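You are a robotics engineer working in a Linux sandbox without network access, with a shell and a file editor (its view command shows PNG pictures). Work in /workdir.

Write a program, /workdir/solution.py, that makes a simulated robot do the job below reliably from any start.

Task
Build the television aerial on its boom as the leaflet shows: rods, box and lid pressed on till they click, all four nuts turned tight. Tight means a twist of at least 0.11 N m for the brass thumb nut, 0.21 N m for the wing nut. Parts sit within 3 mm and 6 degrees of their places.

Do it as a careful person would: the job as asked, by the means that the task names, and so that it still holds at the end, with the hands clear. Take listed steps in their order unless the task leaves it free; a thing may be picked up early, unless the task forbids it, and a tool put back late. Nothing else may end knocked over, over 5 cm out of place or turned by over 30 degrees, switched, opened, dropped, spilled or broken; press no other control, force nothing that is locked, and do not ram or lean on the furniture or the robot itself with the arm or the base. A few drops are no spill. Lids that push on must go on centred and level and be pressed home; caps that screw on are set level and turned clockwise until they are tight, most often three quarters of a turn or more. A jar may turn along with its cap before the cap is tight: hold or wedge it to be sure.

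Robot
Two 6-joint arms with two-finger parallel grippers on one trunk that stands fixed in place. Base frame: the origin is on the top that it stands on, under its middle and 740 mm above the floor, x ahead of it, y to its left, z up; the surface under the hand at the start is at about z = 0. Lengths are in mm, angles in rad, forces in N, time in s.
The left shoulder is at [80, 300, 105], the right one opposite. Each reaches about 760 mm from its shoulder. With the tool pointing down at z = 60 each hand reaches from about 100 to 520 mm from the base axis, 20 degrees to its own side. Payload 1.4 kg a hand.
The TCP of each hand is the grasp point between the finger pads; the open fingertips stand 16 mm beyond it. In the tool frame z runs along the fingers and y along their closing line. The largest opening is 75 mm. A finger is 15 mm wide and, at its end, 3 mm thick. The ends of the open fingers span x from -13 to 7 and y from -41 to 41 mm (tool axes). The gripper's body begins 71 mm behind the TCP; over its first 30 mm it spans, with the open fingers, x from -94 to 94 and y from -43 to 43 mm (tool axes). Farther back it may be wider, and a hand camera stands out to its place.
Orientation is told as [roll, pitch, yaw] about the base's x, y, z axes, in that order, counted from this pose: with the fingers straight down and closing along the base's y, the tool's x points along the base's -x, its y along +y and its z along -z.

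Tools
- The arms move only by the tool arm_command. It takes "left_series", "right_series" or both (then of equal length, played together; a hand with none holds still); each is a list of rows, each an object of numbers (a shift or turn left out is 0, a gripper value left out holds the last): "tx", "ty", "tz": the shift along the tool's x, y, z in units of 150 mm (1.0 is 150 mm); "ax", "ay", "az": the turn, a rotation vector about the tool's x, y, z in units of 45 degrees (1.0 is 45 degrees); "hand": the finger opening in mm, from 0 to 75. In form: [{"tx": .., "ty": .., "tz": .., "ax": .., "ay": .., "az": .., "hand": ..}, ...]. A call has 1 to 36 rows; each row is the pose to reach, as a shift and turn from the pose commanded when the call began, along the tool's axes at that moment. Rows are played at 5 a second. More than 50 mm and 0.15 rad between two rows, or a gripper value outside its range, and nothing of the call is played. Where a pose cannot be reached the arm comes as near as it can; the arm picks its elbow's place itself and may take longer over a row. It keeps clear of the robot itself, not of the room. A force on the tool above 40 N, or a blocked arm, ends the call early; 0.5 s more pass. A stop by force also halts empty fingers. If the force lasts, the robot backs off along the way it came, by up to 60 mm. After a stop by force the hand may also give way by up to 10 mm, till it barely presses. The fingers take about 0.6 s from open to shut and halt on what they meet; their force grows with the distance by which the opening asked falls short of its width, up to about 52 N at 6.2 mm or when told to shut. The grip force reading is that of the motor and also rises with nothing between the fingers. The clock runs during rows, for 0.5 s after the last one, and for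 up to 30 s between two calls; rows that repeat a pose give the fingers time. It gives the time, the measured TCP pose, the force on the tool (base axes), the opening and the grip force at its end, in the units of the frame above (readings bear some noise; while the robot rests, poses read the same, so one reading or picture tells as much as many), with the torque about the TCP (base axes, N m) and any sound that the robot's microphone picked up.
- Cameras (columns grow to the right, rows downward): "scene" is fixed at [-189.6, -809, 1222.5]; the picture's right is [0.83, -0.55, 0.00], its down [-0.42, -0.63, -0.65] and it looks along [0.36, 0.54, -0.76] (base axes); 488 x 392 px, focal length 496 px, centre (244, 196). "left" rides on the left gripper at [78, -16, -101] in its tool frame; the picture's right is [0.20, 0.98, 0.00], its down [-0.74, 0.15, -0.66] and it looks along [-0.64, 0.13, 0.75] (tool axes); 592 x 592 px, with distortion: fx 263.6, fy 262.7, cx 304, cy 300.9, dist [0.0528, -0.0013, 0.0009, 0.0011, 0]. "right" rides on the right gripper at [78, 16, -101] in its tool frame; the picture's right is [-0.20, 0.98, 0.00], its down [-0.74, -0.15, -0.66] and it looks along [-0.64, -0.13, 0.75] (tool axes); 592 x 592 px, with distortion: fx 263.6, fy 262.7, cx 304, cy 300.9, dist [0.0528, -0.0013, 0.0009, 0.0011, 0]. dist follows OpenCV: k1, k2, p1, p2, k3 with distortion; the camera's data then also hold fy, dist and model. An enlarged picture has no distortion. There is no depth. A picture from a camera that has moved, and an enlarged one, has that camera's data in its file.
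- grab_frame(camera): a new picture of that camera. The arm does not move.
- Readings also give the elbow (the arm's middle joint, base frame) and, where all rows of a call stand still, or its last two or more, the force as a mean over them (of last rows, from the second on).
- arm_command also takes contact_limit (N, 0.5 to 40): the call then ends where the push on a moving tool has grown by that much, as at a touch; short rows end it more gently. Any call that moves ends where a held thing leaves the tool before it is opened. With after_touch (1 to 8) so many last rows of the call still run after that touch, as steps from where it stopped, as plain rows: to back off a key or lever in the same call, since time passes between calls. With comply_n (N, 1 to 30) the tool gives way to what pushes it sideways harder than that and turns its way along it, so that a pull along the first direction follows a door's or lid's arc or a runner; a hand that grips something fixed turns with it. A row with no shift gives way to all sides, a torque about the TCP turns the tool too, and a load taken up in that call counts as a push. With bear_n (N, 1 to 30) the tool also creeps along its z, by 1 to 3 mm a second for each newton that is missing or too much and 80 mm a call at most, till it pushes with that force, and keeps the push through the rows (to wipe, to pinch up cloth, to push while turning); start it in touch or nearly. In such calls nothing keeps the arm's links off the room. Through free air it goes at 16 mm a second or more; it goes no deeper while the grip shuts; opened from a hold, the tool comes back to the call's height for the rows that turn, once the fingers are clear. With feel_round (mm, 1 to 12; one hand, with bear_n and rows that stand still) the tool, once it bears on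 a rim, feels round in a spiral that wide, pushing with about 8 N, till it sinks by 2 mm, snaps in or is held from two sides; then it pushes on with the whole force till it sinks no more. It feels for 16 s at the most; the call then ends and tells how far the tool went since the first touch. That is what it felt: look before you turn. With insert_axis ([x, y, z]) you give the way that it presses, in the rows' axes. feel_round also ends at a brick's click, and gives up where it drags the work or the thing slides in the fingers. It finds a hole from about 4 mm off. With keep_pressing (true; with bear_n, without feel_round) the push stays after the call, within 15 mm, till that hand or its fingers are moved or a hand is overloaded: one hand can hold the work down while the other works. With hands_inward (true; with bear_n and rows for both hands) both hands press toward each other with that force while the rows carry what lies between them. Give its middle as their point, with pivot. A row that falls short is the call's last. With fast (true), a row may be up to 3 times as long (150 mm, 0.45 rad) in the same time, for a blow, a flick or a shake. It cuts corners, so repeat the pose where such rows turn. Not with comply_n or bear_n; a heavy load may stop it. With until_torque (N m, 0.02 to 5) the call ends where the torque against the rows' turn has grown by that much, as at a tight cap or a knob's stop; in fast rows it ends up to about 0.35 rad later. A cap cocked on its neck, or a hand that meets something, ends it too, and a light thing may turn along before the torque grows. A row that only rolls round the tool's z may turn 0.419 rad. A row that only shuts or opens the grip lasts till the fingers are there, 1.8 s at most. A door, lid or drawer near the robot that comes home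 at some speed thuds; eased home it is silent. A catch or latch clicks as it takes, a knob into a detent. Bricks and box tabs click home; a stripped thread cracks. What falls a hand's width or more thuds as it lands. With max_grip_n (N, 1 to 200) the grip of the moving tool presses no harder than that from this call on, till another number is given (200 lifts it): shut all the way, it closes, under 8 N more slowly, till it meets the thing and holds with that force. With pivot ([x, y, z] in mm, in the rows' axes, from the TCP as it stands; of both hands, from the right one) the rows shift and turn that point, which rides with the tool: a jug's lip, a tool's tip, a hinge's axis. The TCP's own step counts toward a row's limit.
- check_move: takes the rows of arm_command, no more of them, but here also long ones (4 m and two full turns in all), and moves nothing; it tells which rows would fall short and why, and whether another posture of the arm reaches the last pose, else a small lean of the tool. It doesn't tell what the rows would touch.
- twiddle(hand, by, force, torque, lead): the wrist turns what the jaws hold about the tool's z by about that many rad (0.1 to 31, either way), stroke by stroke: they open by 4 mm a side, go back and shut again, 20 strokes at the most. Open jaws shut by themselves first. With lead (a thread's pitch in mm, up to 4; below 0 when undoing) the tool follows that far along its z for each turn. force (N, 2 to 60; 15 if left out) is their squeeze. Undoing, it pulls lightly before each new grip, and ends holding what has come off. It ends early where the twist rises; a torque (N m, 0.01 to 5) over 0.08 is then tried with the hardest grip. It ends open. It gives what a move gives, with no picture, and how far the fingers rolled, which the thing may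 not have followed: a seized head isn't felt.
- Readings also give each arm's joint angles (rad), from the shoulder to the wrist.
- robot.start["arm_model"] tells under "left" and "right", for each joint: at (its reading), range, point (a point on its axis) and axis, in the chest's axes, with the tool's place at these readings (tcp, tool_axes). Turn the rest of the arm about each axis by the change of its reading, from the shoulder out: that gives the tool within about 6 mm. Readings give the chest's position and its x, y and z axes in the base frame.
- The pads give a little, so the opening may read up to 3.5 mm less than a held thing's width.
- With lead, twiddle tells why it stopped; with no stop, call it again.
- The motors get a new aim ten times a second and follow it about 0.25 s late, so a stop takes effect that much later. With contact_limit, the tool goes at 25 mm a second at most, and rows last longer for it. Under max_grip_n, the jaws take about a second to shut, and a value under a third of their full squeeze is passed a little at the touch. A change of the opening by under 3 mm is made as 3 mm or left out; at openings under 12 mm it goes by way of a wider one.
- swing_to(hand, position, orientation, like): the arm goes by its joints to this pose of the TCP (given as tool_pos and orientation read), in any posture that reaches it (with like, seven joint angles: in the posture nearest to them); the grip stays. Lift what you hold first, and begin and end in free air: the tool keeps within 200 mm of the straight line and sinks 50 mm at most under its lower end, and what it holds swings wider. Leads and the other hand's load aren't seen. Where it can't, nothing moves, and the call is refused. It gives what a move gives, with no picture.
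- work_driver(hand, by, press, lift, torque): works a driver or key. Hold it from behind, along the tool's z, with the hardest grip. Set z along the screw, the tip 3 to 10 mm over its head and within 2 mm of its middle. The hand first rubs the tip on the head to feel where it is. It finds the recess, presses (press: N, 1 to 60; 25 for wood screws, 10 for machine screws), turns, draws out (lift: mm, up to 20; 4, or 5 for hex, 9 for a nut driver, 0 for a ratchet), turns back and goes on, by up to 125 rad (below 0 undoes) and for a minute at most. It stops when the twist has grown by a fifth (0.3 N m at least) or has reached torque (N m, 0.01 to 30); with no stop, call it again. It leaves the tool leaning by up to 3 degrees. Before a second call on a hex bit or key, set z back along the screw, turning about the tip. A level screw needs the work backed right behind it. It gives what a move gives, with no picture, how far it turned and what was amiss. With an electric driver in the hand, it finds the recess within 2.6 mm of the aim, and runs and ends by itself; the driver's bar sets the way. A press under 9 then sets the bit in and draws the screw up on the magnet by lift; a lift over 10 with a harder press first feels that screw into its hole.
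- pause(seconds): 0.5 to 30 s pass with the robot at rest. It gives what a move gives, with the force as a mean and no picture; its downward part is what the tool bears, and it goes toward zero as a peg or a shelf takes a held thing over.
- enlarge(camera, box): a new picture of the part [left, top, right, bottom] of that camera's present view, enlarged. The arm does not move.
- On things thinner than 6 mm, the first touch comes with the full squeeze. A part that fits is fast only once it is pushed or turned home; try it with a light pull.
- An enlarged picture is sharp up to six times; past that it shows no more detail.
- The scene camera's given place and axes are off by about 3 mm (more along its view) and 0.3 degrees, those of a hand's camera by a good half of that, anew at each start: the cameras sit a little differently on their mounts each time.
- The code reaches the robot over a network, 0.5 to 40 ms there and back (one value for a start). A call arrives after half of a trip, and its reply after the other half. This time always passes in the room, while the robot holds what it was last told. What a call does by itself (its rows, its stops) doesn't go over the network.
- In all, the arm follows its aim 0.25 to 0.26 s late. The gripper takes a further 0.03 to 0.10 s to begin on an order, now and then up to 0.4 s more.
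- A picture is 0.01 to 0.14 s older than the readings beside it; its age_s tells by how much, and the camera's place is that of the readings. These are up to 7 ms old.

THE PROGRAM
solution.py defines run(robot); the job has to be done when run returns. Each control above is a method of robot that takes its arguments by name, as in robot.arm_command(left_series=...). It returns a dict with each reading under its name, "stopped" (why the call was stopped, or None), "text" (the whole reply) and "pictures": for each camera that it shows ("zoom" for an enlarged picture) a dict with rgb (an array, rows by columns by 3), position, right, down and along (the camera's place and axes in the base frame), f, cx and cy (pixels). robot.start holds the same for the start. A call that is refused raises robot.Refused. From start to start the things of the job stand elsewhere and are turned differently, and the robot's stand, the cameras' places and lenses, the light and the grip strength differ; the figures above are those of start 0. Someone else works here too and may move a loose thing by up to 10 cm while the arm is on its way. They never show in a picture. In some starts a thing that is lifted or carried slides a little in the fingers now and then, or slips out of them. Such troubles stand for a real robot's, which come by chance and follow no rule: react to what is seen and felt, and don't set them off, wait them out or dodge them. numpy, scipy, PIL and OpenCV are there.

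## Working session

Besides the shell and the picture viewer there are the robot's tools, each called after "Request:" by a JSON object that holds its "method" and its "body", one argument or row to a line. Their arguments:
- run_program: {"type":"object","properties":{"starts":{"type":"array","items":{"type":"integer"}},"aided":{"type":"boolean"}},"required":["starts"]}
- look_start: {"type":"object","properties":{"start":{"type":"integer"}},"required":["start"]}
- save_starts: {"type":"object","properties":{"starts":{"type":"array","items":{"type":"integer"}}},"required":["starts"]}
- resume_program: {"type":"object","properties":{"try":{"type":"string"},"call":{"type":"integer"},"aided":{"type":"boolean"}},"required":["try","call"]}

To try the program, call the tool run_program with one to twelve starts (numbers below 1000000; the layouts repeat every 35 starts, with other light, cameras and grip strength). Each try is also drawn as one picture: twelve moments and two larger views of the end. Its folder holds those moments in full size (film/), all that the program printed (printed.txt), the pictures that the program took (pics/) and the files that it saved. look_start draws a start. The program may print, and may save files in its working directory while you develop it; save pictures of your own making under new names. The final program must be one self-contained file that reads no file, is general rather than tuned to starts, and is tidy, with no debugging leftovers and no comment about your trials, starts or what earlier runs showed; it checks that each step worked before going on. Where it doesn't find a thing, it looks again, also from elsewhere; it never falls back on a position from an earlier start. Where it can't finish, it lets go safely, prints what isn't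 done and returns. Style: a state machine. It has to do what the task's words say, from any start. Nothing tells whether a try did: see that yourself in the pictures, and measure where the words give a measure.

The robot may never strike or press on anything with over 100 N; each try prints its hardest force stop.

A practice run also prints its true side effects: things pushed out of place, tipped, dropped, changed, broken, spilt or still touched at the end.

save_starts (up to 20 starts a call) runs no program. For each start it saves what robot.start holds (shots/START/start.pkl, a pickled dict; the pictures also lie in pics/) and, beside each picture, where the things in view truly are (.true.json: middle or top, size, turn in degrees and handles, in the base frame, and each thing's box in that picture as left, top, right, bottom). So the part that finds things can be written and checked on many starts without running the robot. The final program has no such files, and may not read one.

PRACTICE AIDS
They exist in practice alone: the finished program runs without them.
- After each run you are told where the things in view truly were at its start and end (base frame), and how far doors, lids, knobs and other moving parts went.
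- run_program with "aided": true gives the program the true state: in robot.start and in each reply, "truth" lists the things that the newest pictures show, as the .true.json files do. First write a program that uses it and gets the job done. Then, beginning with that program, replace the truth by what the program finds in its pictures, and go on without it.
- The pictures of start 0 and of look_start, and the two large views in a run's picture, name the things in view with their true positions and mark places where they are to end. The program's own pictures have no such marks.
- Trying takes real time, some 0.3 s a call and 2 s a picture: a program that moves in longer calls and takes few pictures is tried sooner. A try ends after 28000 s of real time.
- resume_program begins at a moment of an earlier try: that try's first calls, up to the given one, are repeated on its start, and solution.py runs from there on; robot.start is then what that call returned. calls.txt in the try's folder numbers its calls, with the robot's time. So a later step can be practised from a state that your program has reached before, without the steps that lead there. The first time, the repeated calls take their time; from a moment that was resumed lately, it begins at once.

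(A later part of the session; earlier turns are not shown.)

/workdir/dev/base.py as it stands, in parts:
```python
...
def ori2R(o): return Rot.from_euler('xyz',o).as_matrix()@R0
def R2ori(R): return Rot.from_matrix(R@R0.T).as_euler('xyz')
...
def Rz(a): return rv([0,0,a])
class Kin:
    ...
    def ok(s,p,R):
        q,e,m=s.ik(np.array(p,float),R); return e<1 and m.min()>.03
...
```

View /workdir/v/p0.png

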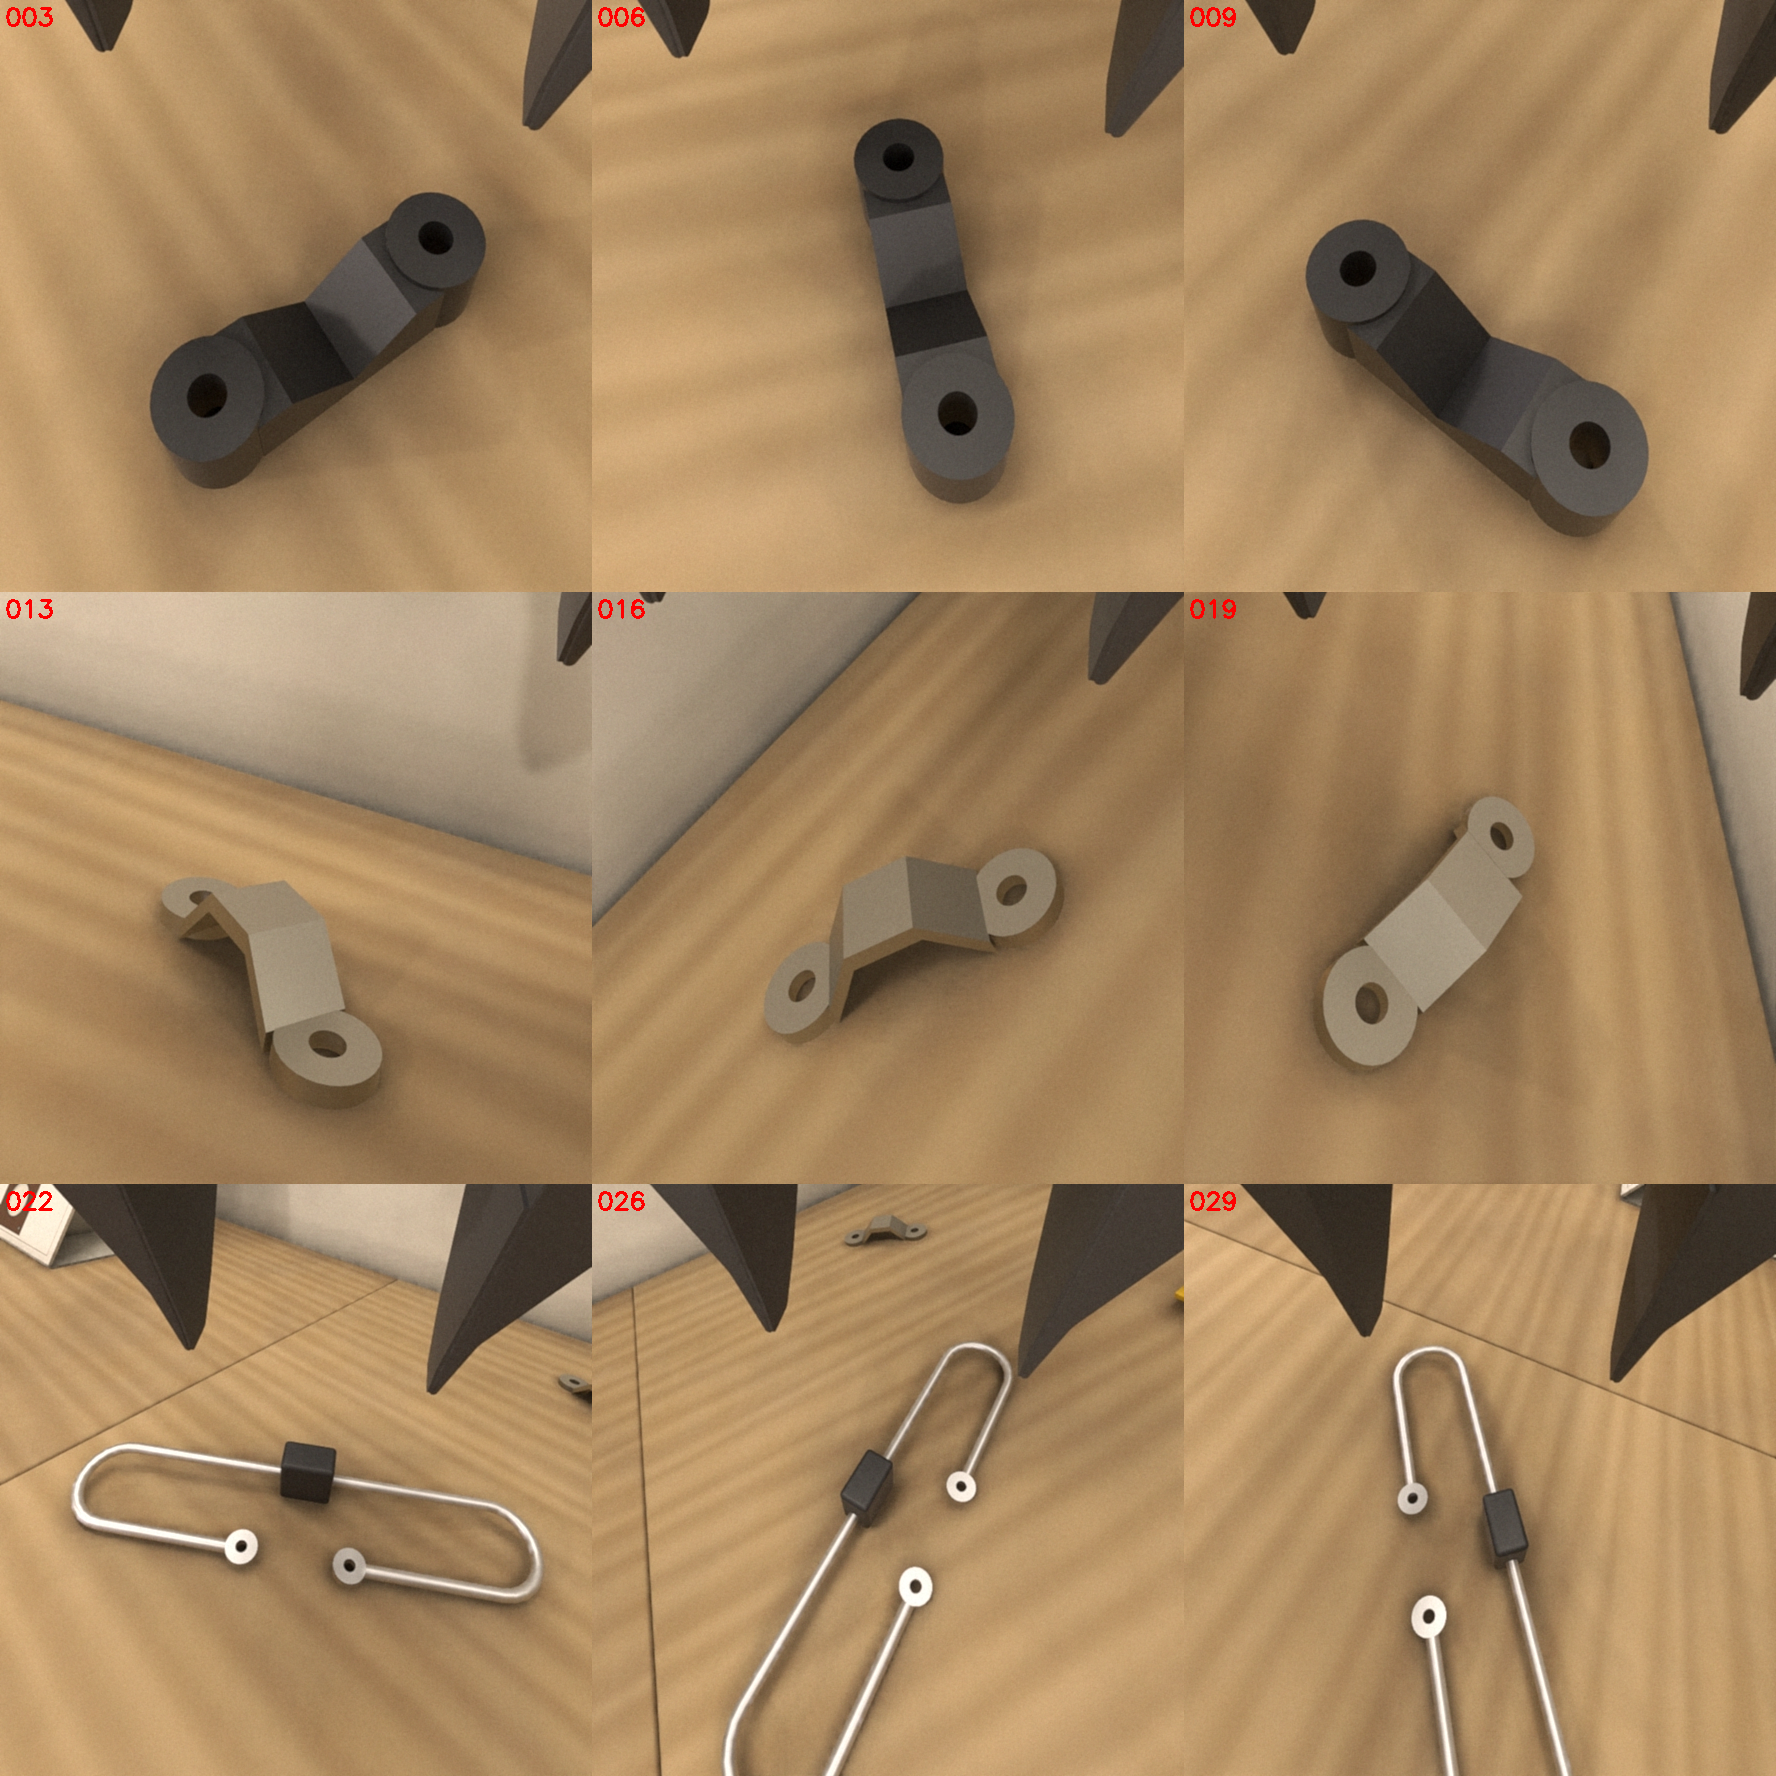

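View /workdir/v/p1.png

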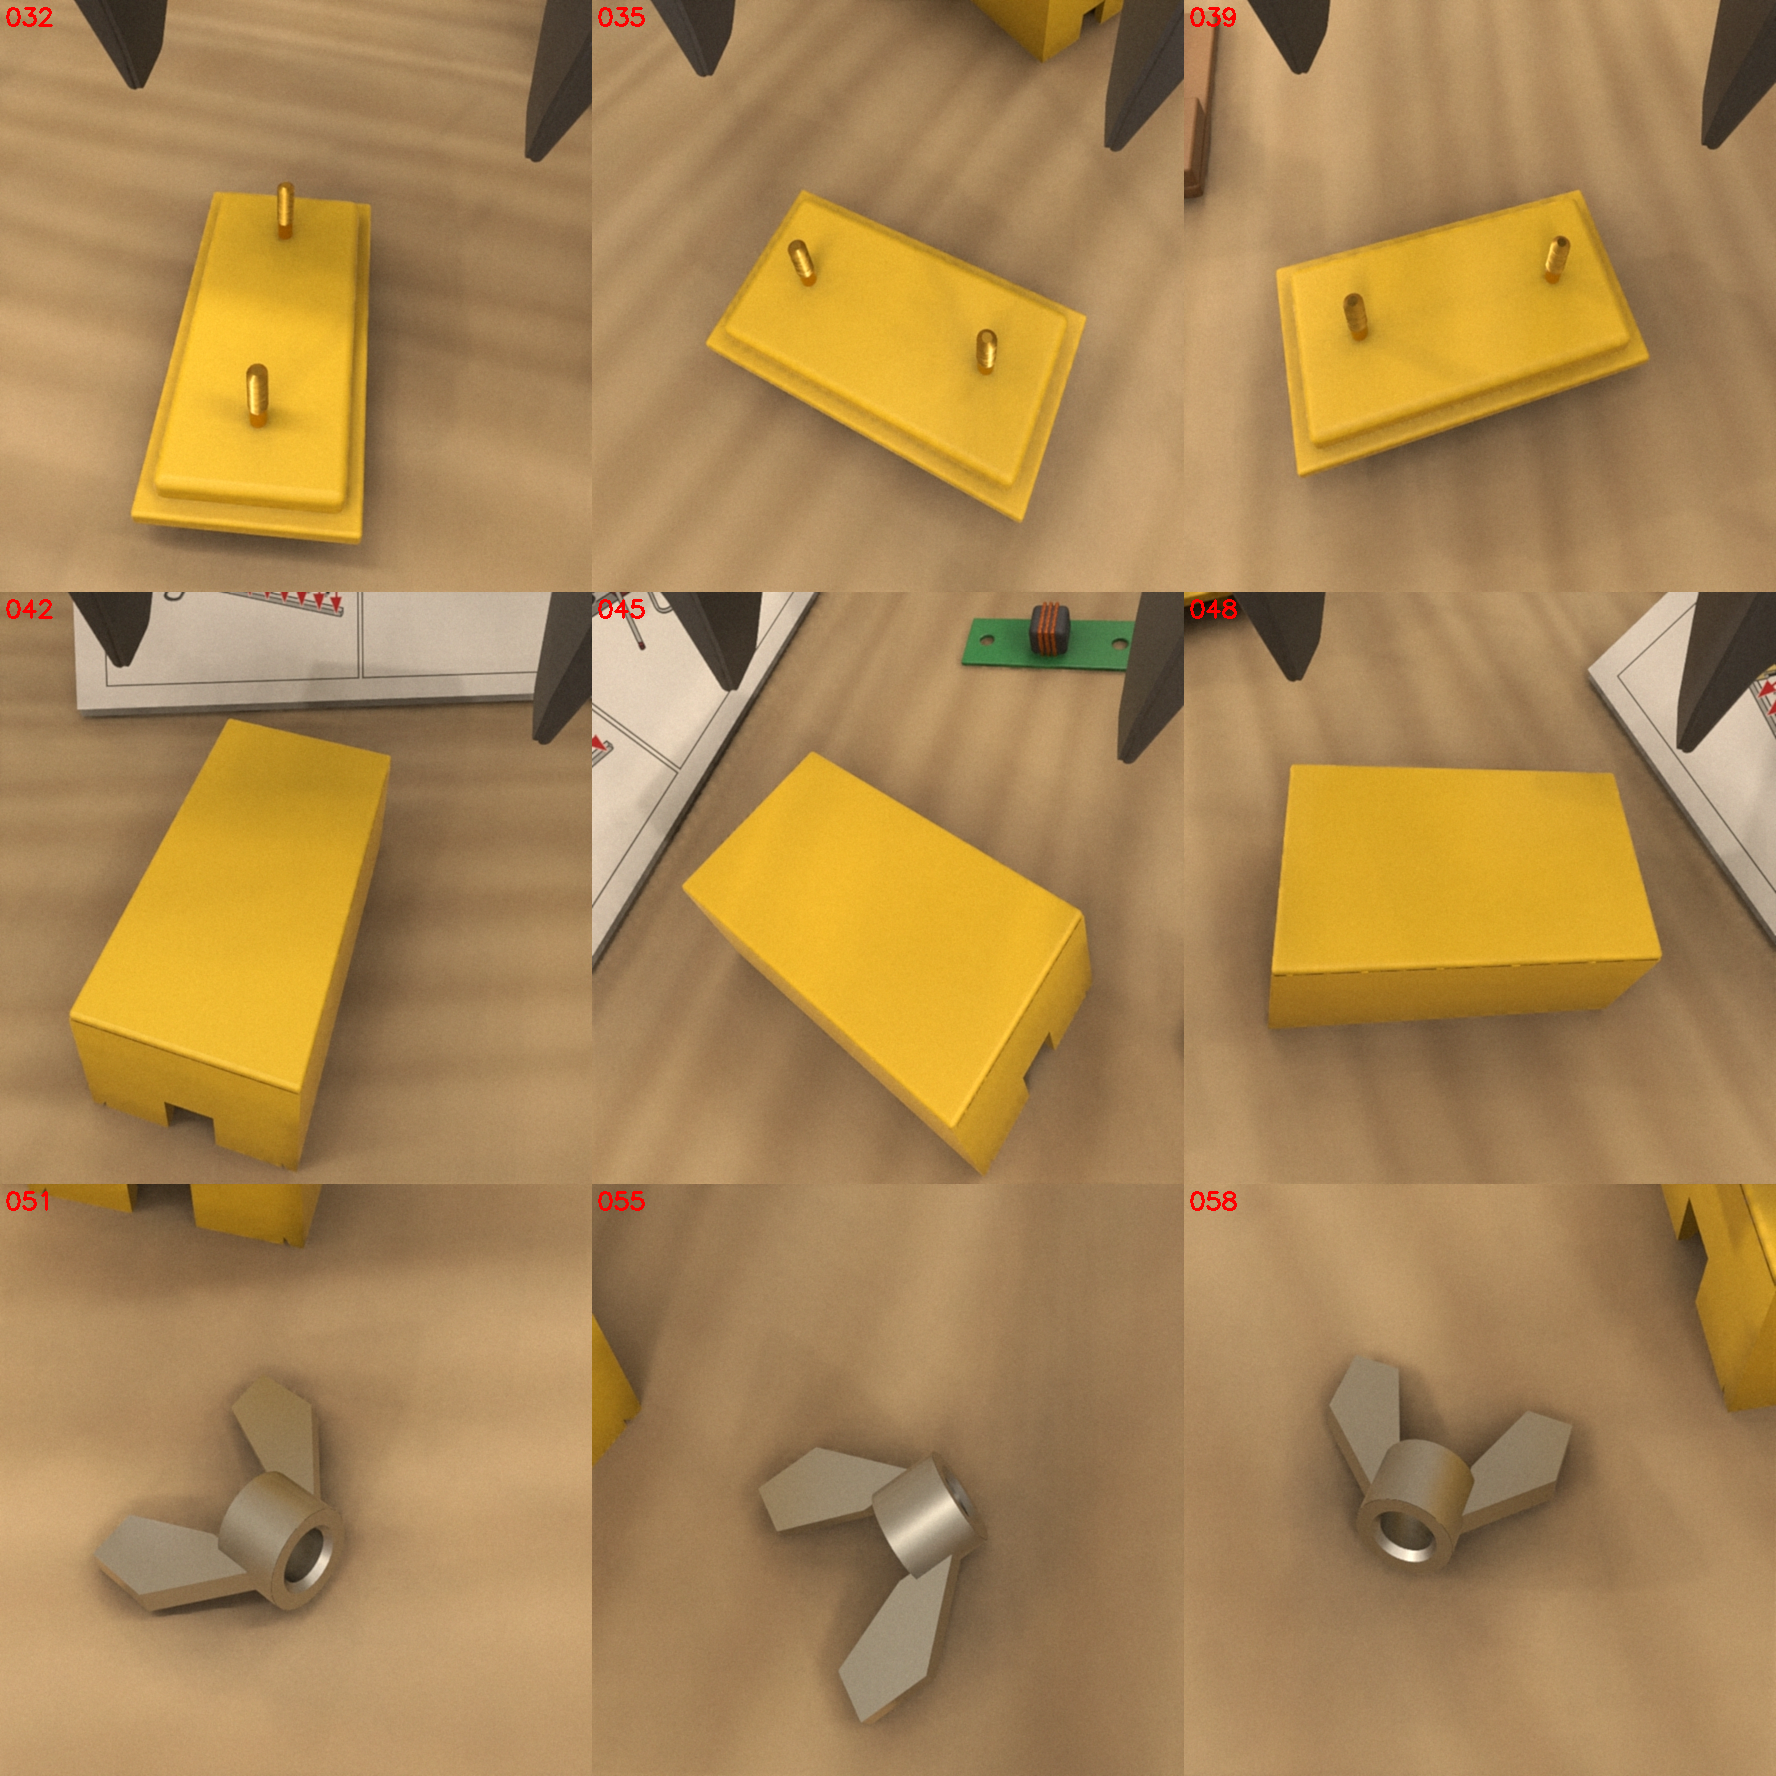

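View /workdir/v/p2.png

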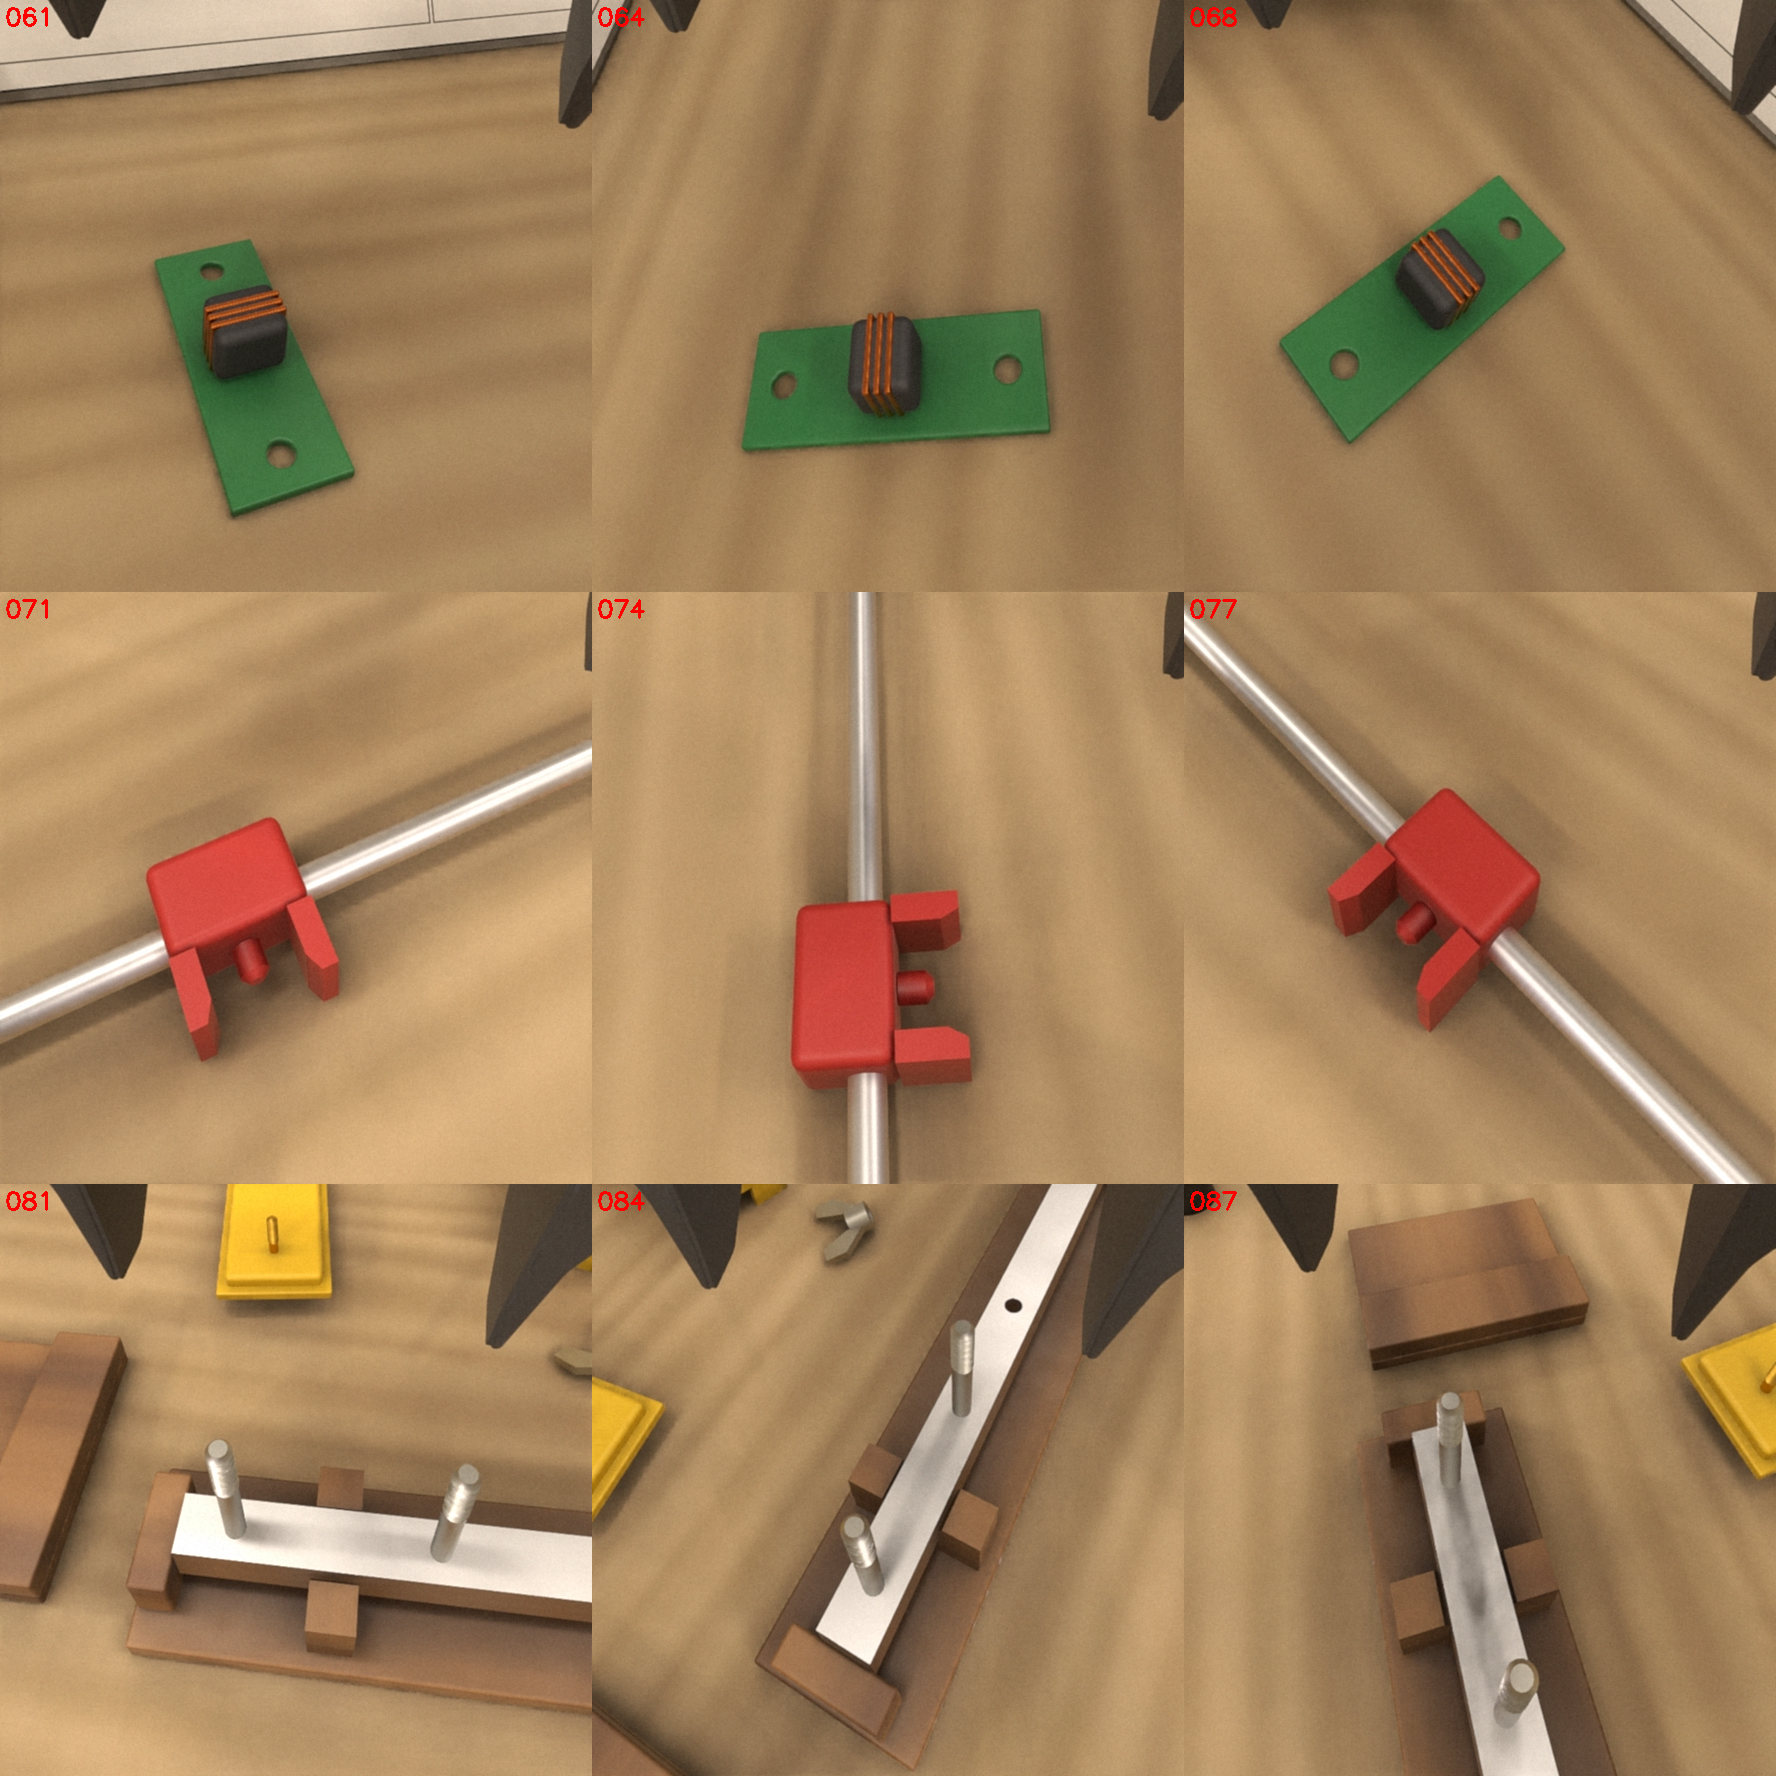

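View /workdir/v/p3.png

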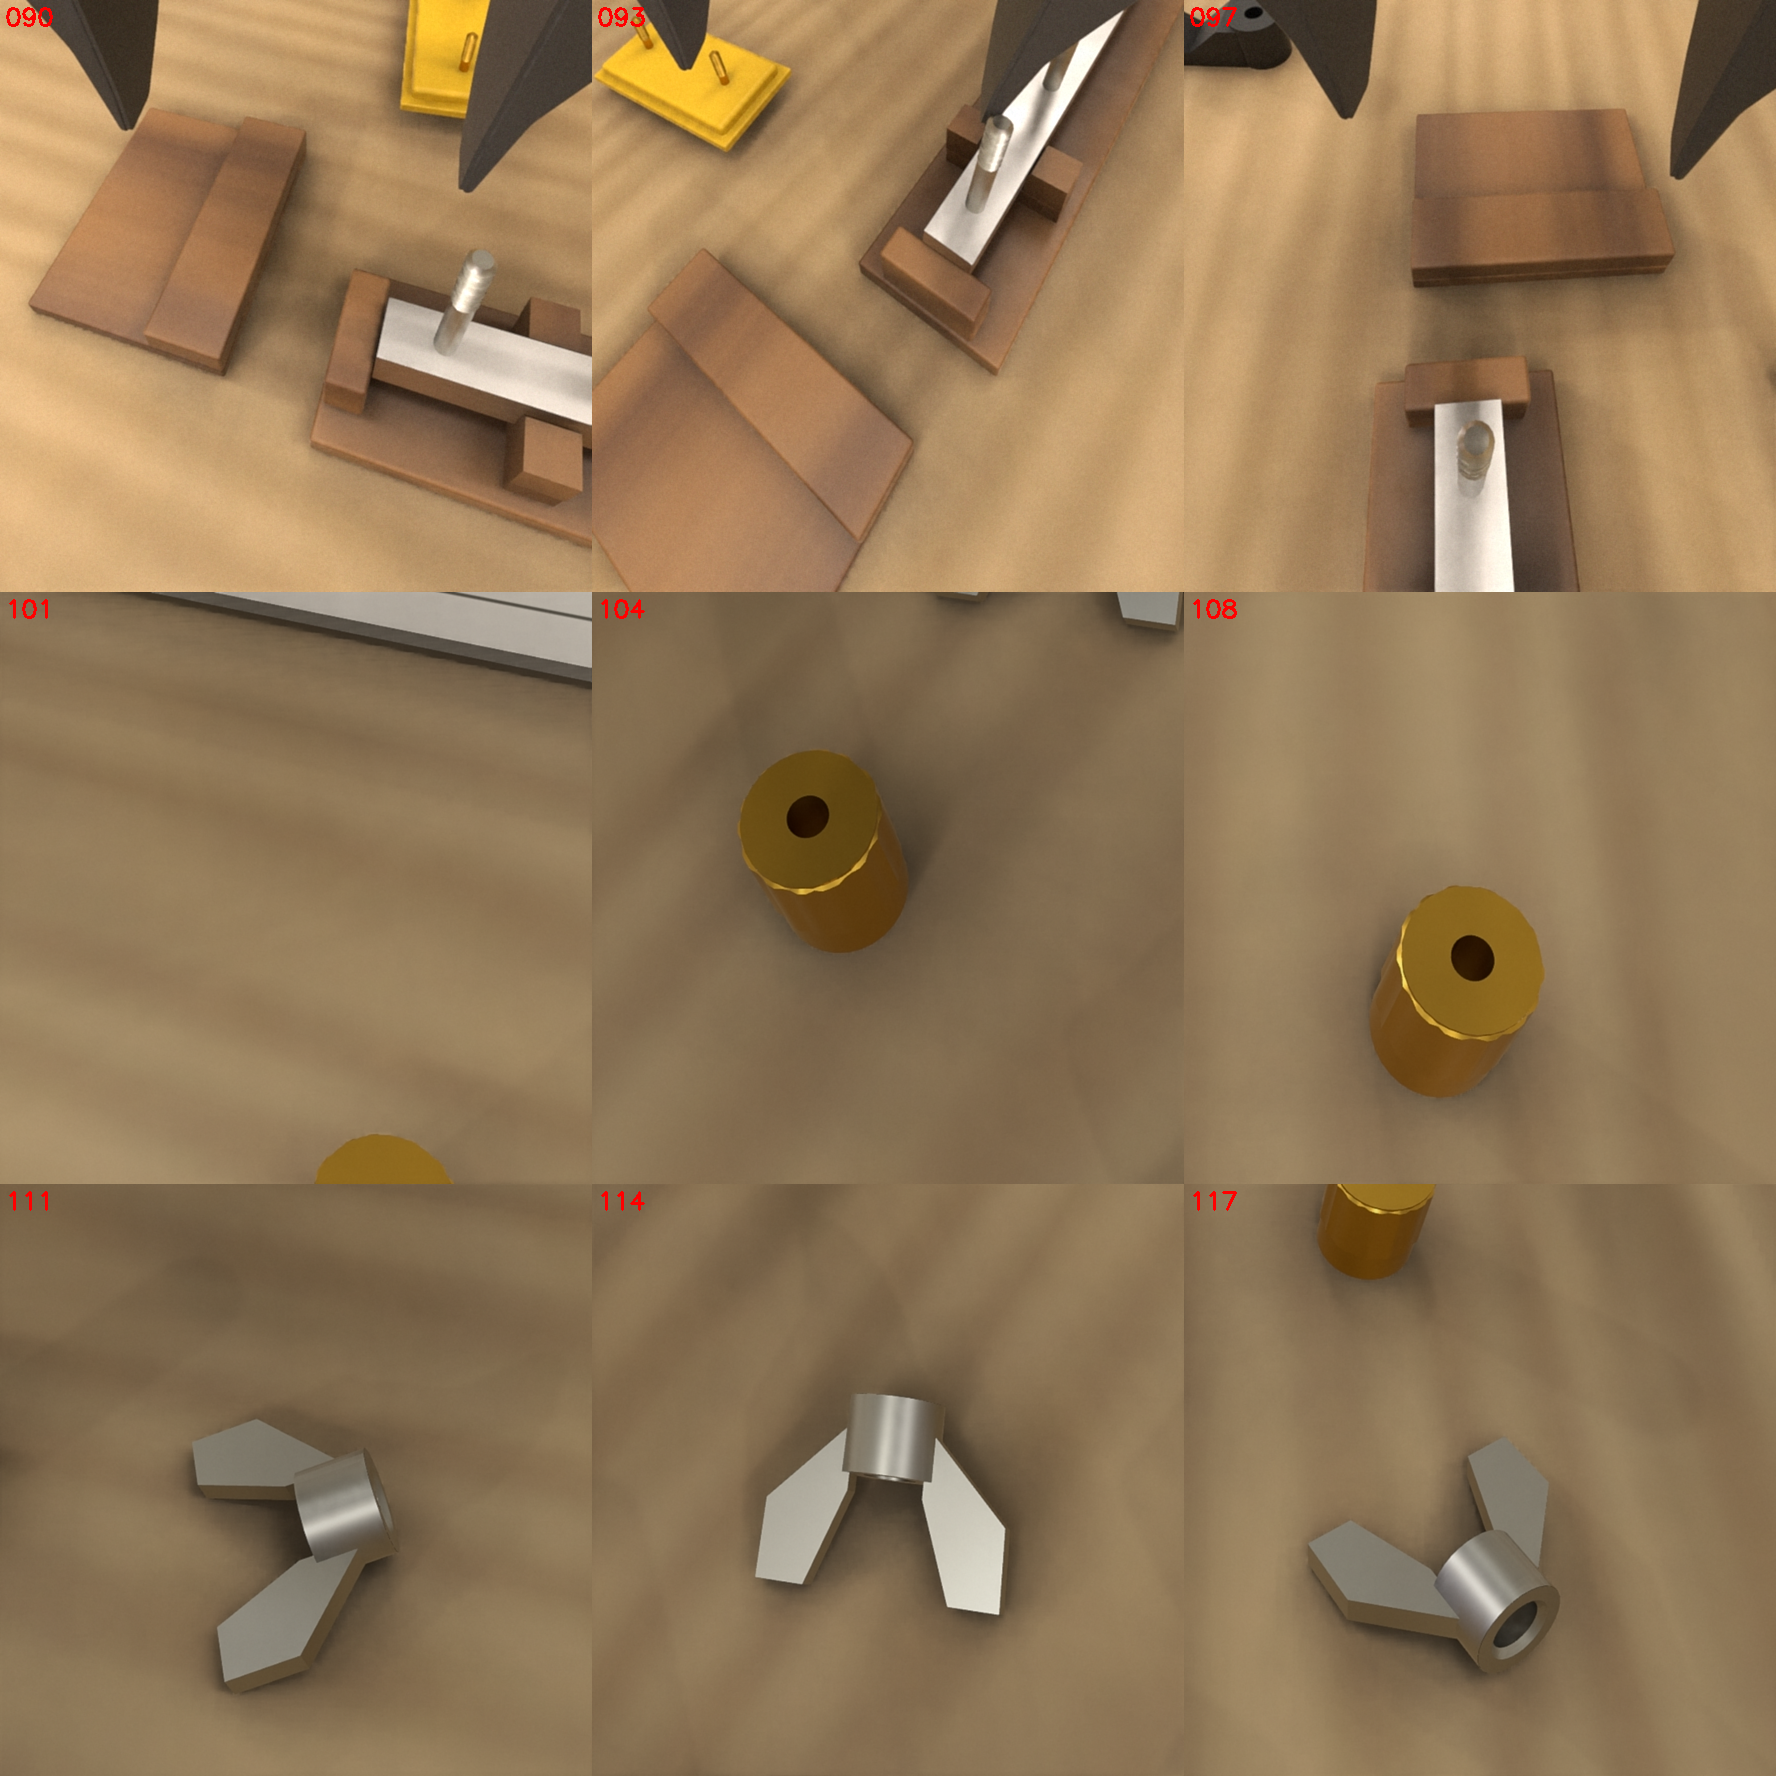

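View /workdir/v/p4.png

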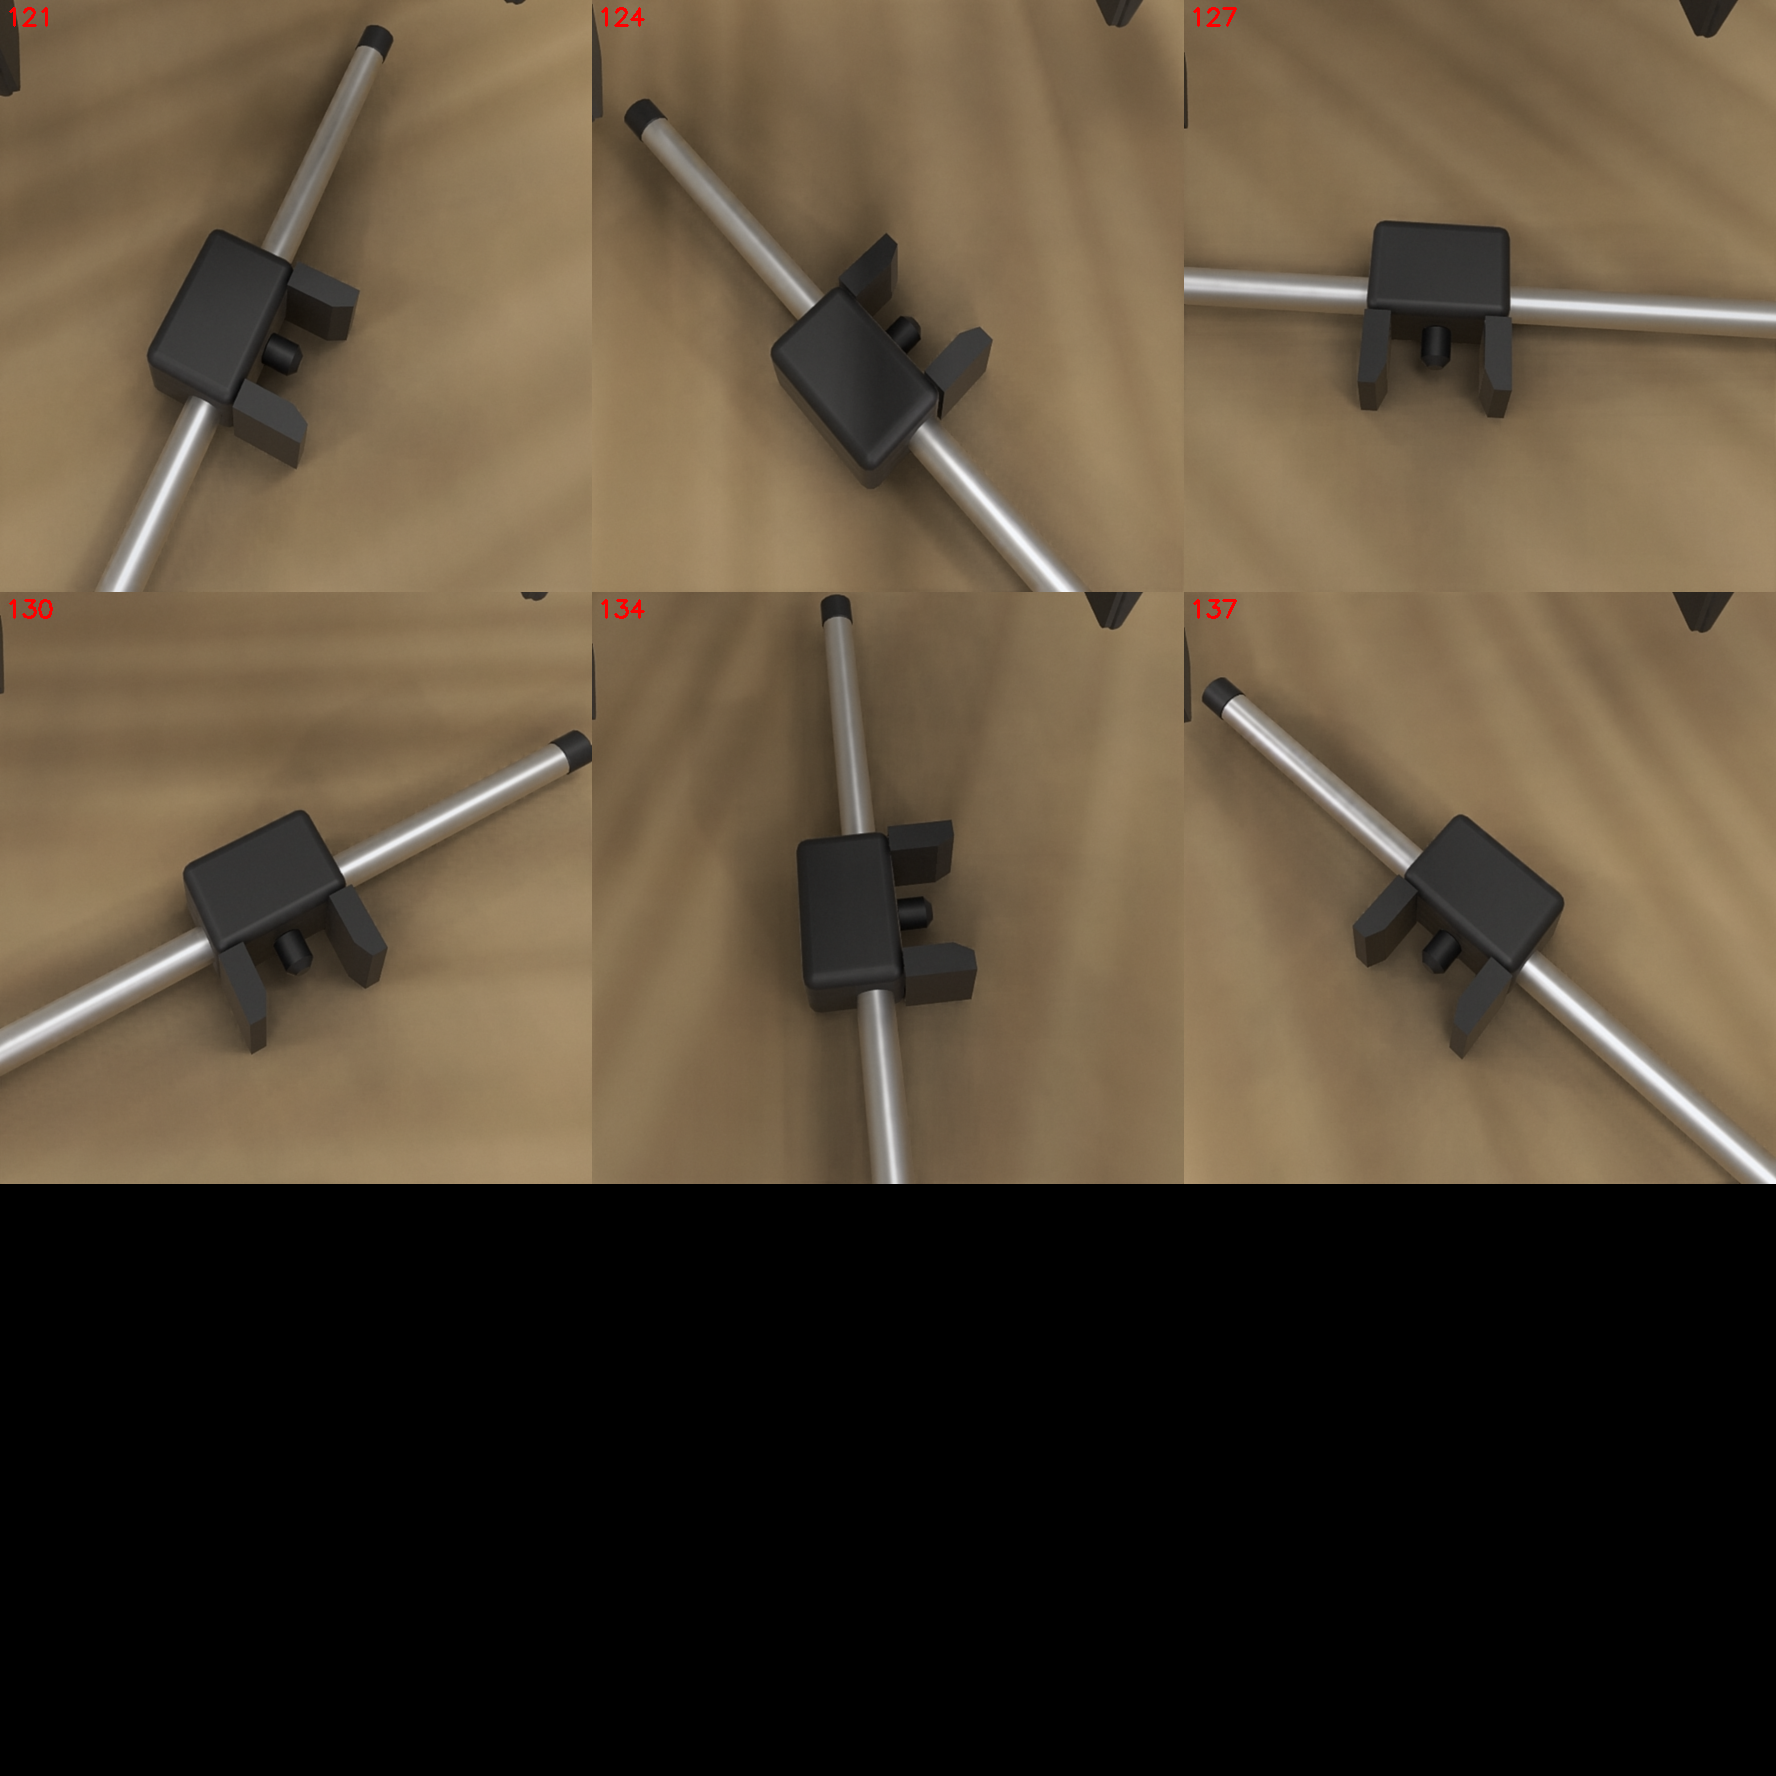

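```bash
cd /workdir
cat dev/base.py > solution.py; cat >> solution.py <<'EOF'
def run(robot):
    K={s:Kin(robot.start,s) for s in('left','right')}
    log=[]; rng=np.random.default_rng(0)
    for side in ('left','right'):
        k=K[side]; sg=1 if side=='left' else -1
        # finger pictures
        for g in (75,50,25,0):
            r=robot.arm_command(**{side+'_series':[{'hand':g}]*3})
            log.append(('finger',side,r,robot.grab_frame(camera=side),robot.enlarge(camera=side,box=[180,200,420,440])))
        robot.arm_command(**{side+'_series':[{'hand':75}]*3})
        n=0
        while n<36:
            P=np.array([330,rng.uniform(-80,200) if sg>0 else rng.uniform(-350,0),31.])
            az=np.arctan2(P[1]-k.pt[0,1],P[0]-60)
            R=Rz(az)@ori2R([rng.uniform(-.6,.6),rng.uniform(-.6,.2),0])@Rz(rng.uniform(-1.7,1.7))
            p=P-R@np.array([25,0,rng.uniform(60,160)])
            cam=p+R@np.array([78,0,-101])
            if p[2]<105 or cam[2]<140 or not k.ok(p,R): continue
            try: r=robot.swing_to(hand=side,position=p.tolist(),orientation=R2ori(R).tolist())
            except robot.Refused as e: print('ref',P,e); continue
            r2=robot.pause(seconds=.5)
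            g=robot.grab_frame(camera=side); n+=1
            log.append(('view',side,r,r2,g,p,R))
        robot.swing_to(hand=side,position=[300,400*sg,150],orientation=[0,-.2,.4*sg])
    pickle.dump(log,open('log.pkl','wb'))
EOF
```

```text
(no output)
```

Request:
{"method": "run_program", "body": {
  "starts": [1],
  "aided": true
}}

```text
start 1: the program ran to its end; ended at 185 s after 244 calls; force stops 0; side effects: none; picture: runs/009_start1/film.png
truly, at the start (base frame, mm): folded dipole middle [355.0, 268.0, 20.0], turned -90.0 degrees; matching board middle [397.0, 129.0, 7.0], turned 171.0 degrees; mast clamp block middle [693.0, 220.0, 11.0], turned 133.0 degrees; mast clamp strap middle [562.0, 336.0, 8.0], turned -155.0 degrees; short aerial rod middle [224.0, -335.0, 8.0], turned -160.0 degrees; short aerial rod middle [391.0, -170.0, 8.0], turned -2.0 degrees; short aerial rod middle [621.0, -460.0, 8.0], turned -56.0 degrees; short aerial rod middle [397.0, -395.0, 8.0], turned -155.0 degrees; short aerial rod middle [492.0, -436.0, 8.0], turned 1.0 degrees; short aerial rod middle [469.0, -157.0, 8.0], turned 171.0 degrees; short aerial rod middle [535.0, -163.0, 8.0], turned 4.0 degrees; long reflector rod middle [294.0, 397.0, 8.0], turned 83.0 degrees; junction box base middle [494.0, 96.0, 19.0], turned 4.0 degrees; junction box lid middle [435.0, -41.0, 18.0], turned -68.0 degrees; wing nut middle [595.0, -346.0, 5.0], turned -151.0 degrees; aerial boom middle [330.0, -80.0, 46.0], turned -90.0 degrees
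truly, at the end (base frame, mm): folded dipole middle [355.0, 268.0, 20.0], turned -90.0 degrees; matching board middle [397.0, 129.0, 7.0], turned 171.0 degrees; mast clamp block middle [693.0, 220.0, 11.0], turned 133.0 degrees; mast clamp strap middle [562.0, 336.0, 8.0], turned -155.0 degrees; short aerial rod middle [153.0, -482.0, 8.0], turned 157.0 degrees; short aerial rod middle [224.0, -335.0, 8.0], turned -160.0 degrees; short aerial rod middle [391.0, -170.0, 8.0], turned -2.0 degrees; short aerial rod middle [621.0, -460.0, 8.0], turned -56.0 degrees; short aerial rod middle [397.0, -395.0, 8.0], turned -155.0 degrees; short aerial rod middle [492.0, -436.0, 8.0], turned 1.0 degrees; short aerial rod middle [469.0, -157.0, 8.0], turned 171.0 degrees; short aerial rod middle [535.0, -163.0, 8.0], turned 4.0 degrees; long reflector rod middle [294.0, 397.0, 8.0], turned 83.0 degrees; junction box base middle [494.0, 96.0, 19.0], turned 4.0 degrees; junction box lid middle [435.0, -41.0, 18.0], turned -68.0 degrees; wing nut middle [215.0, -51.0, 5.0], turned -20.0 degrees
```

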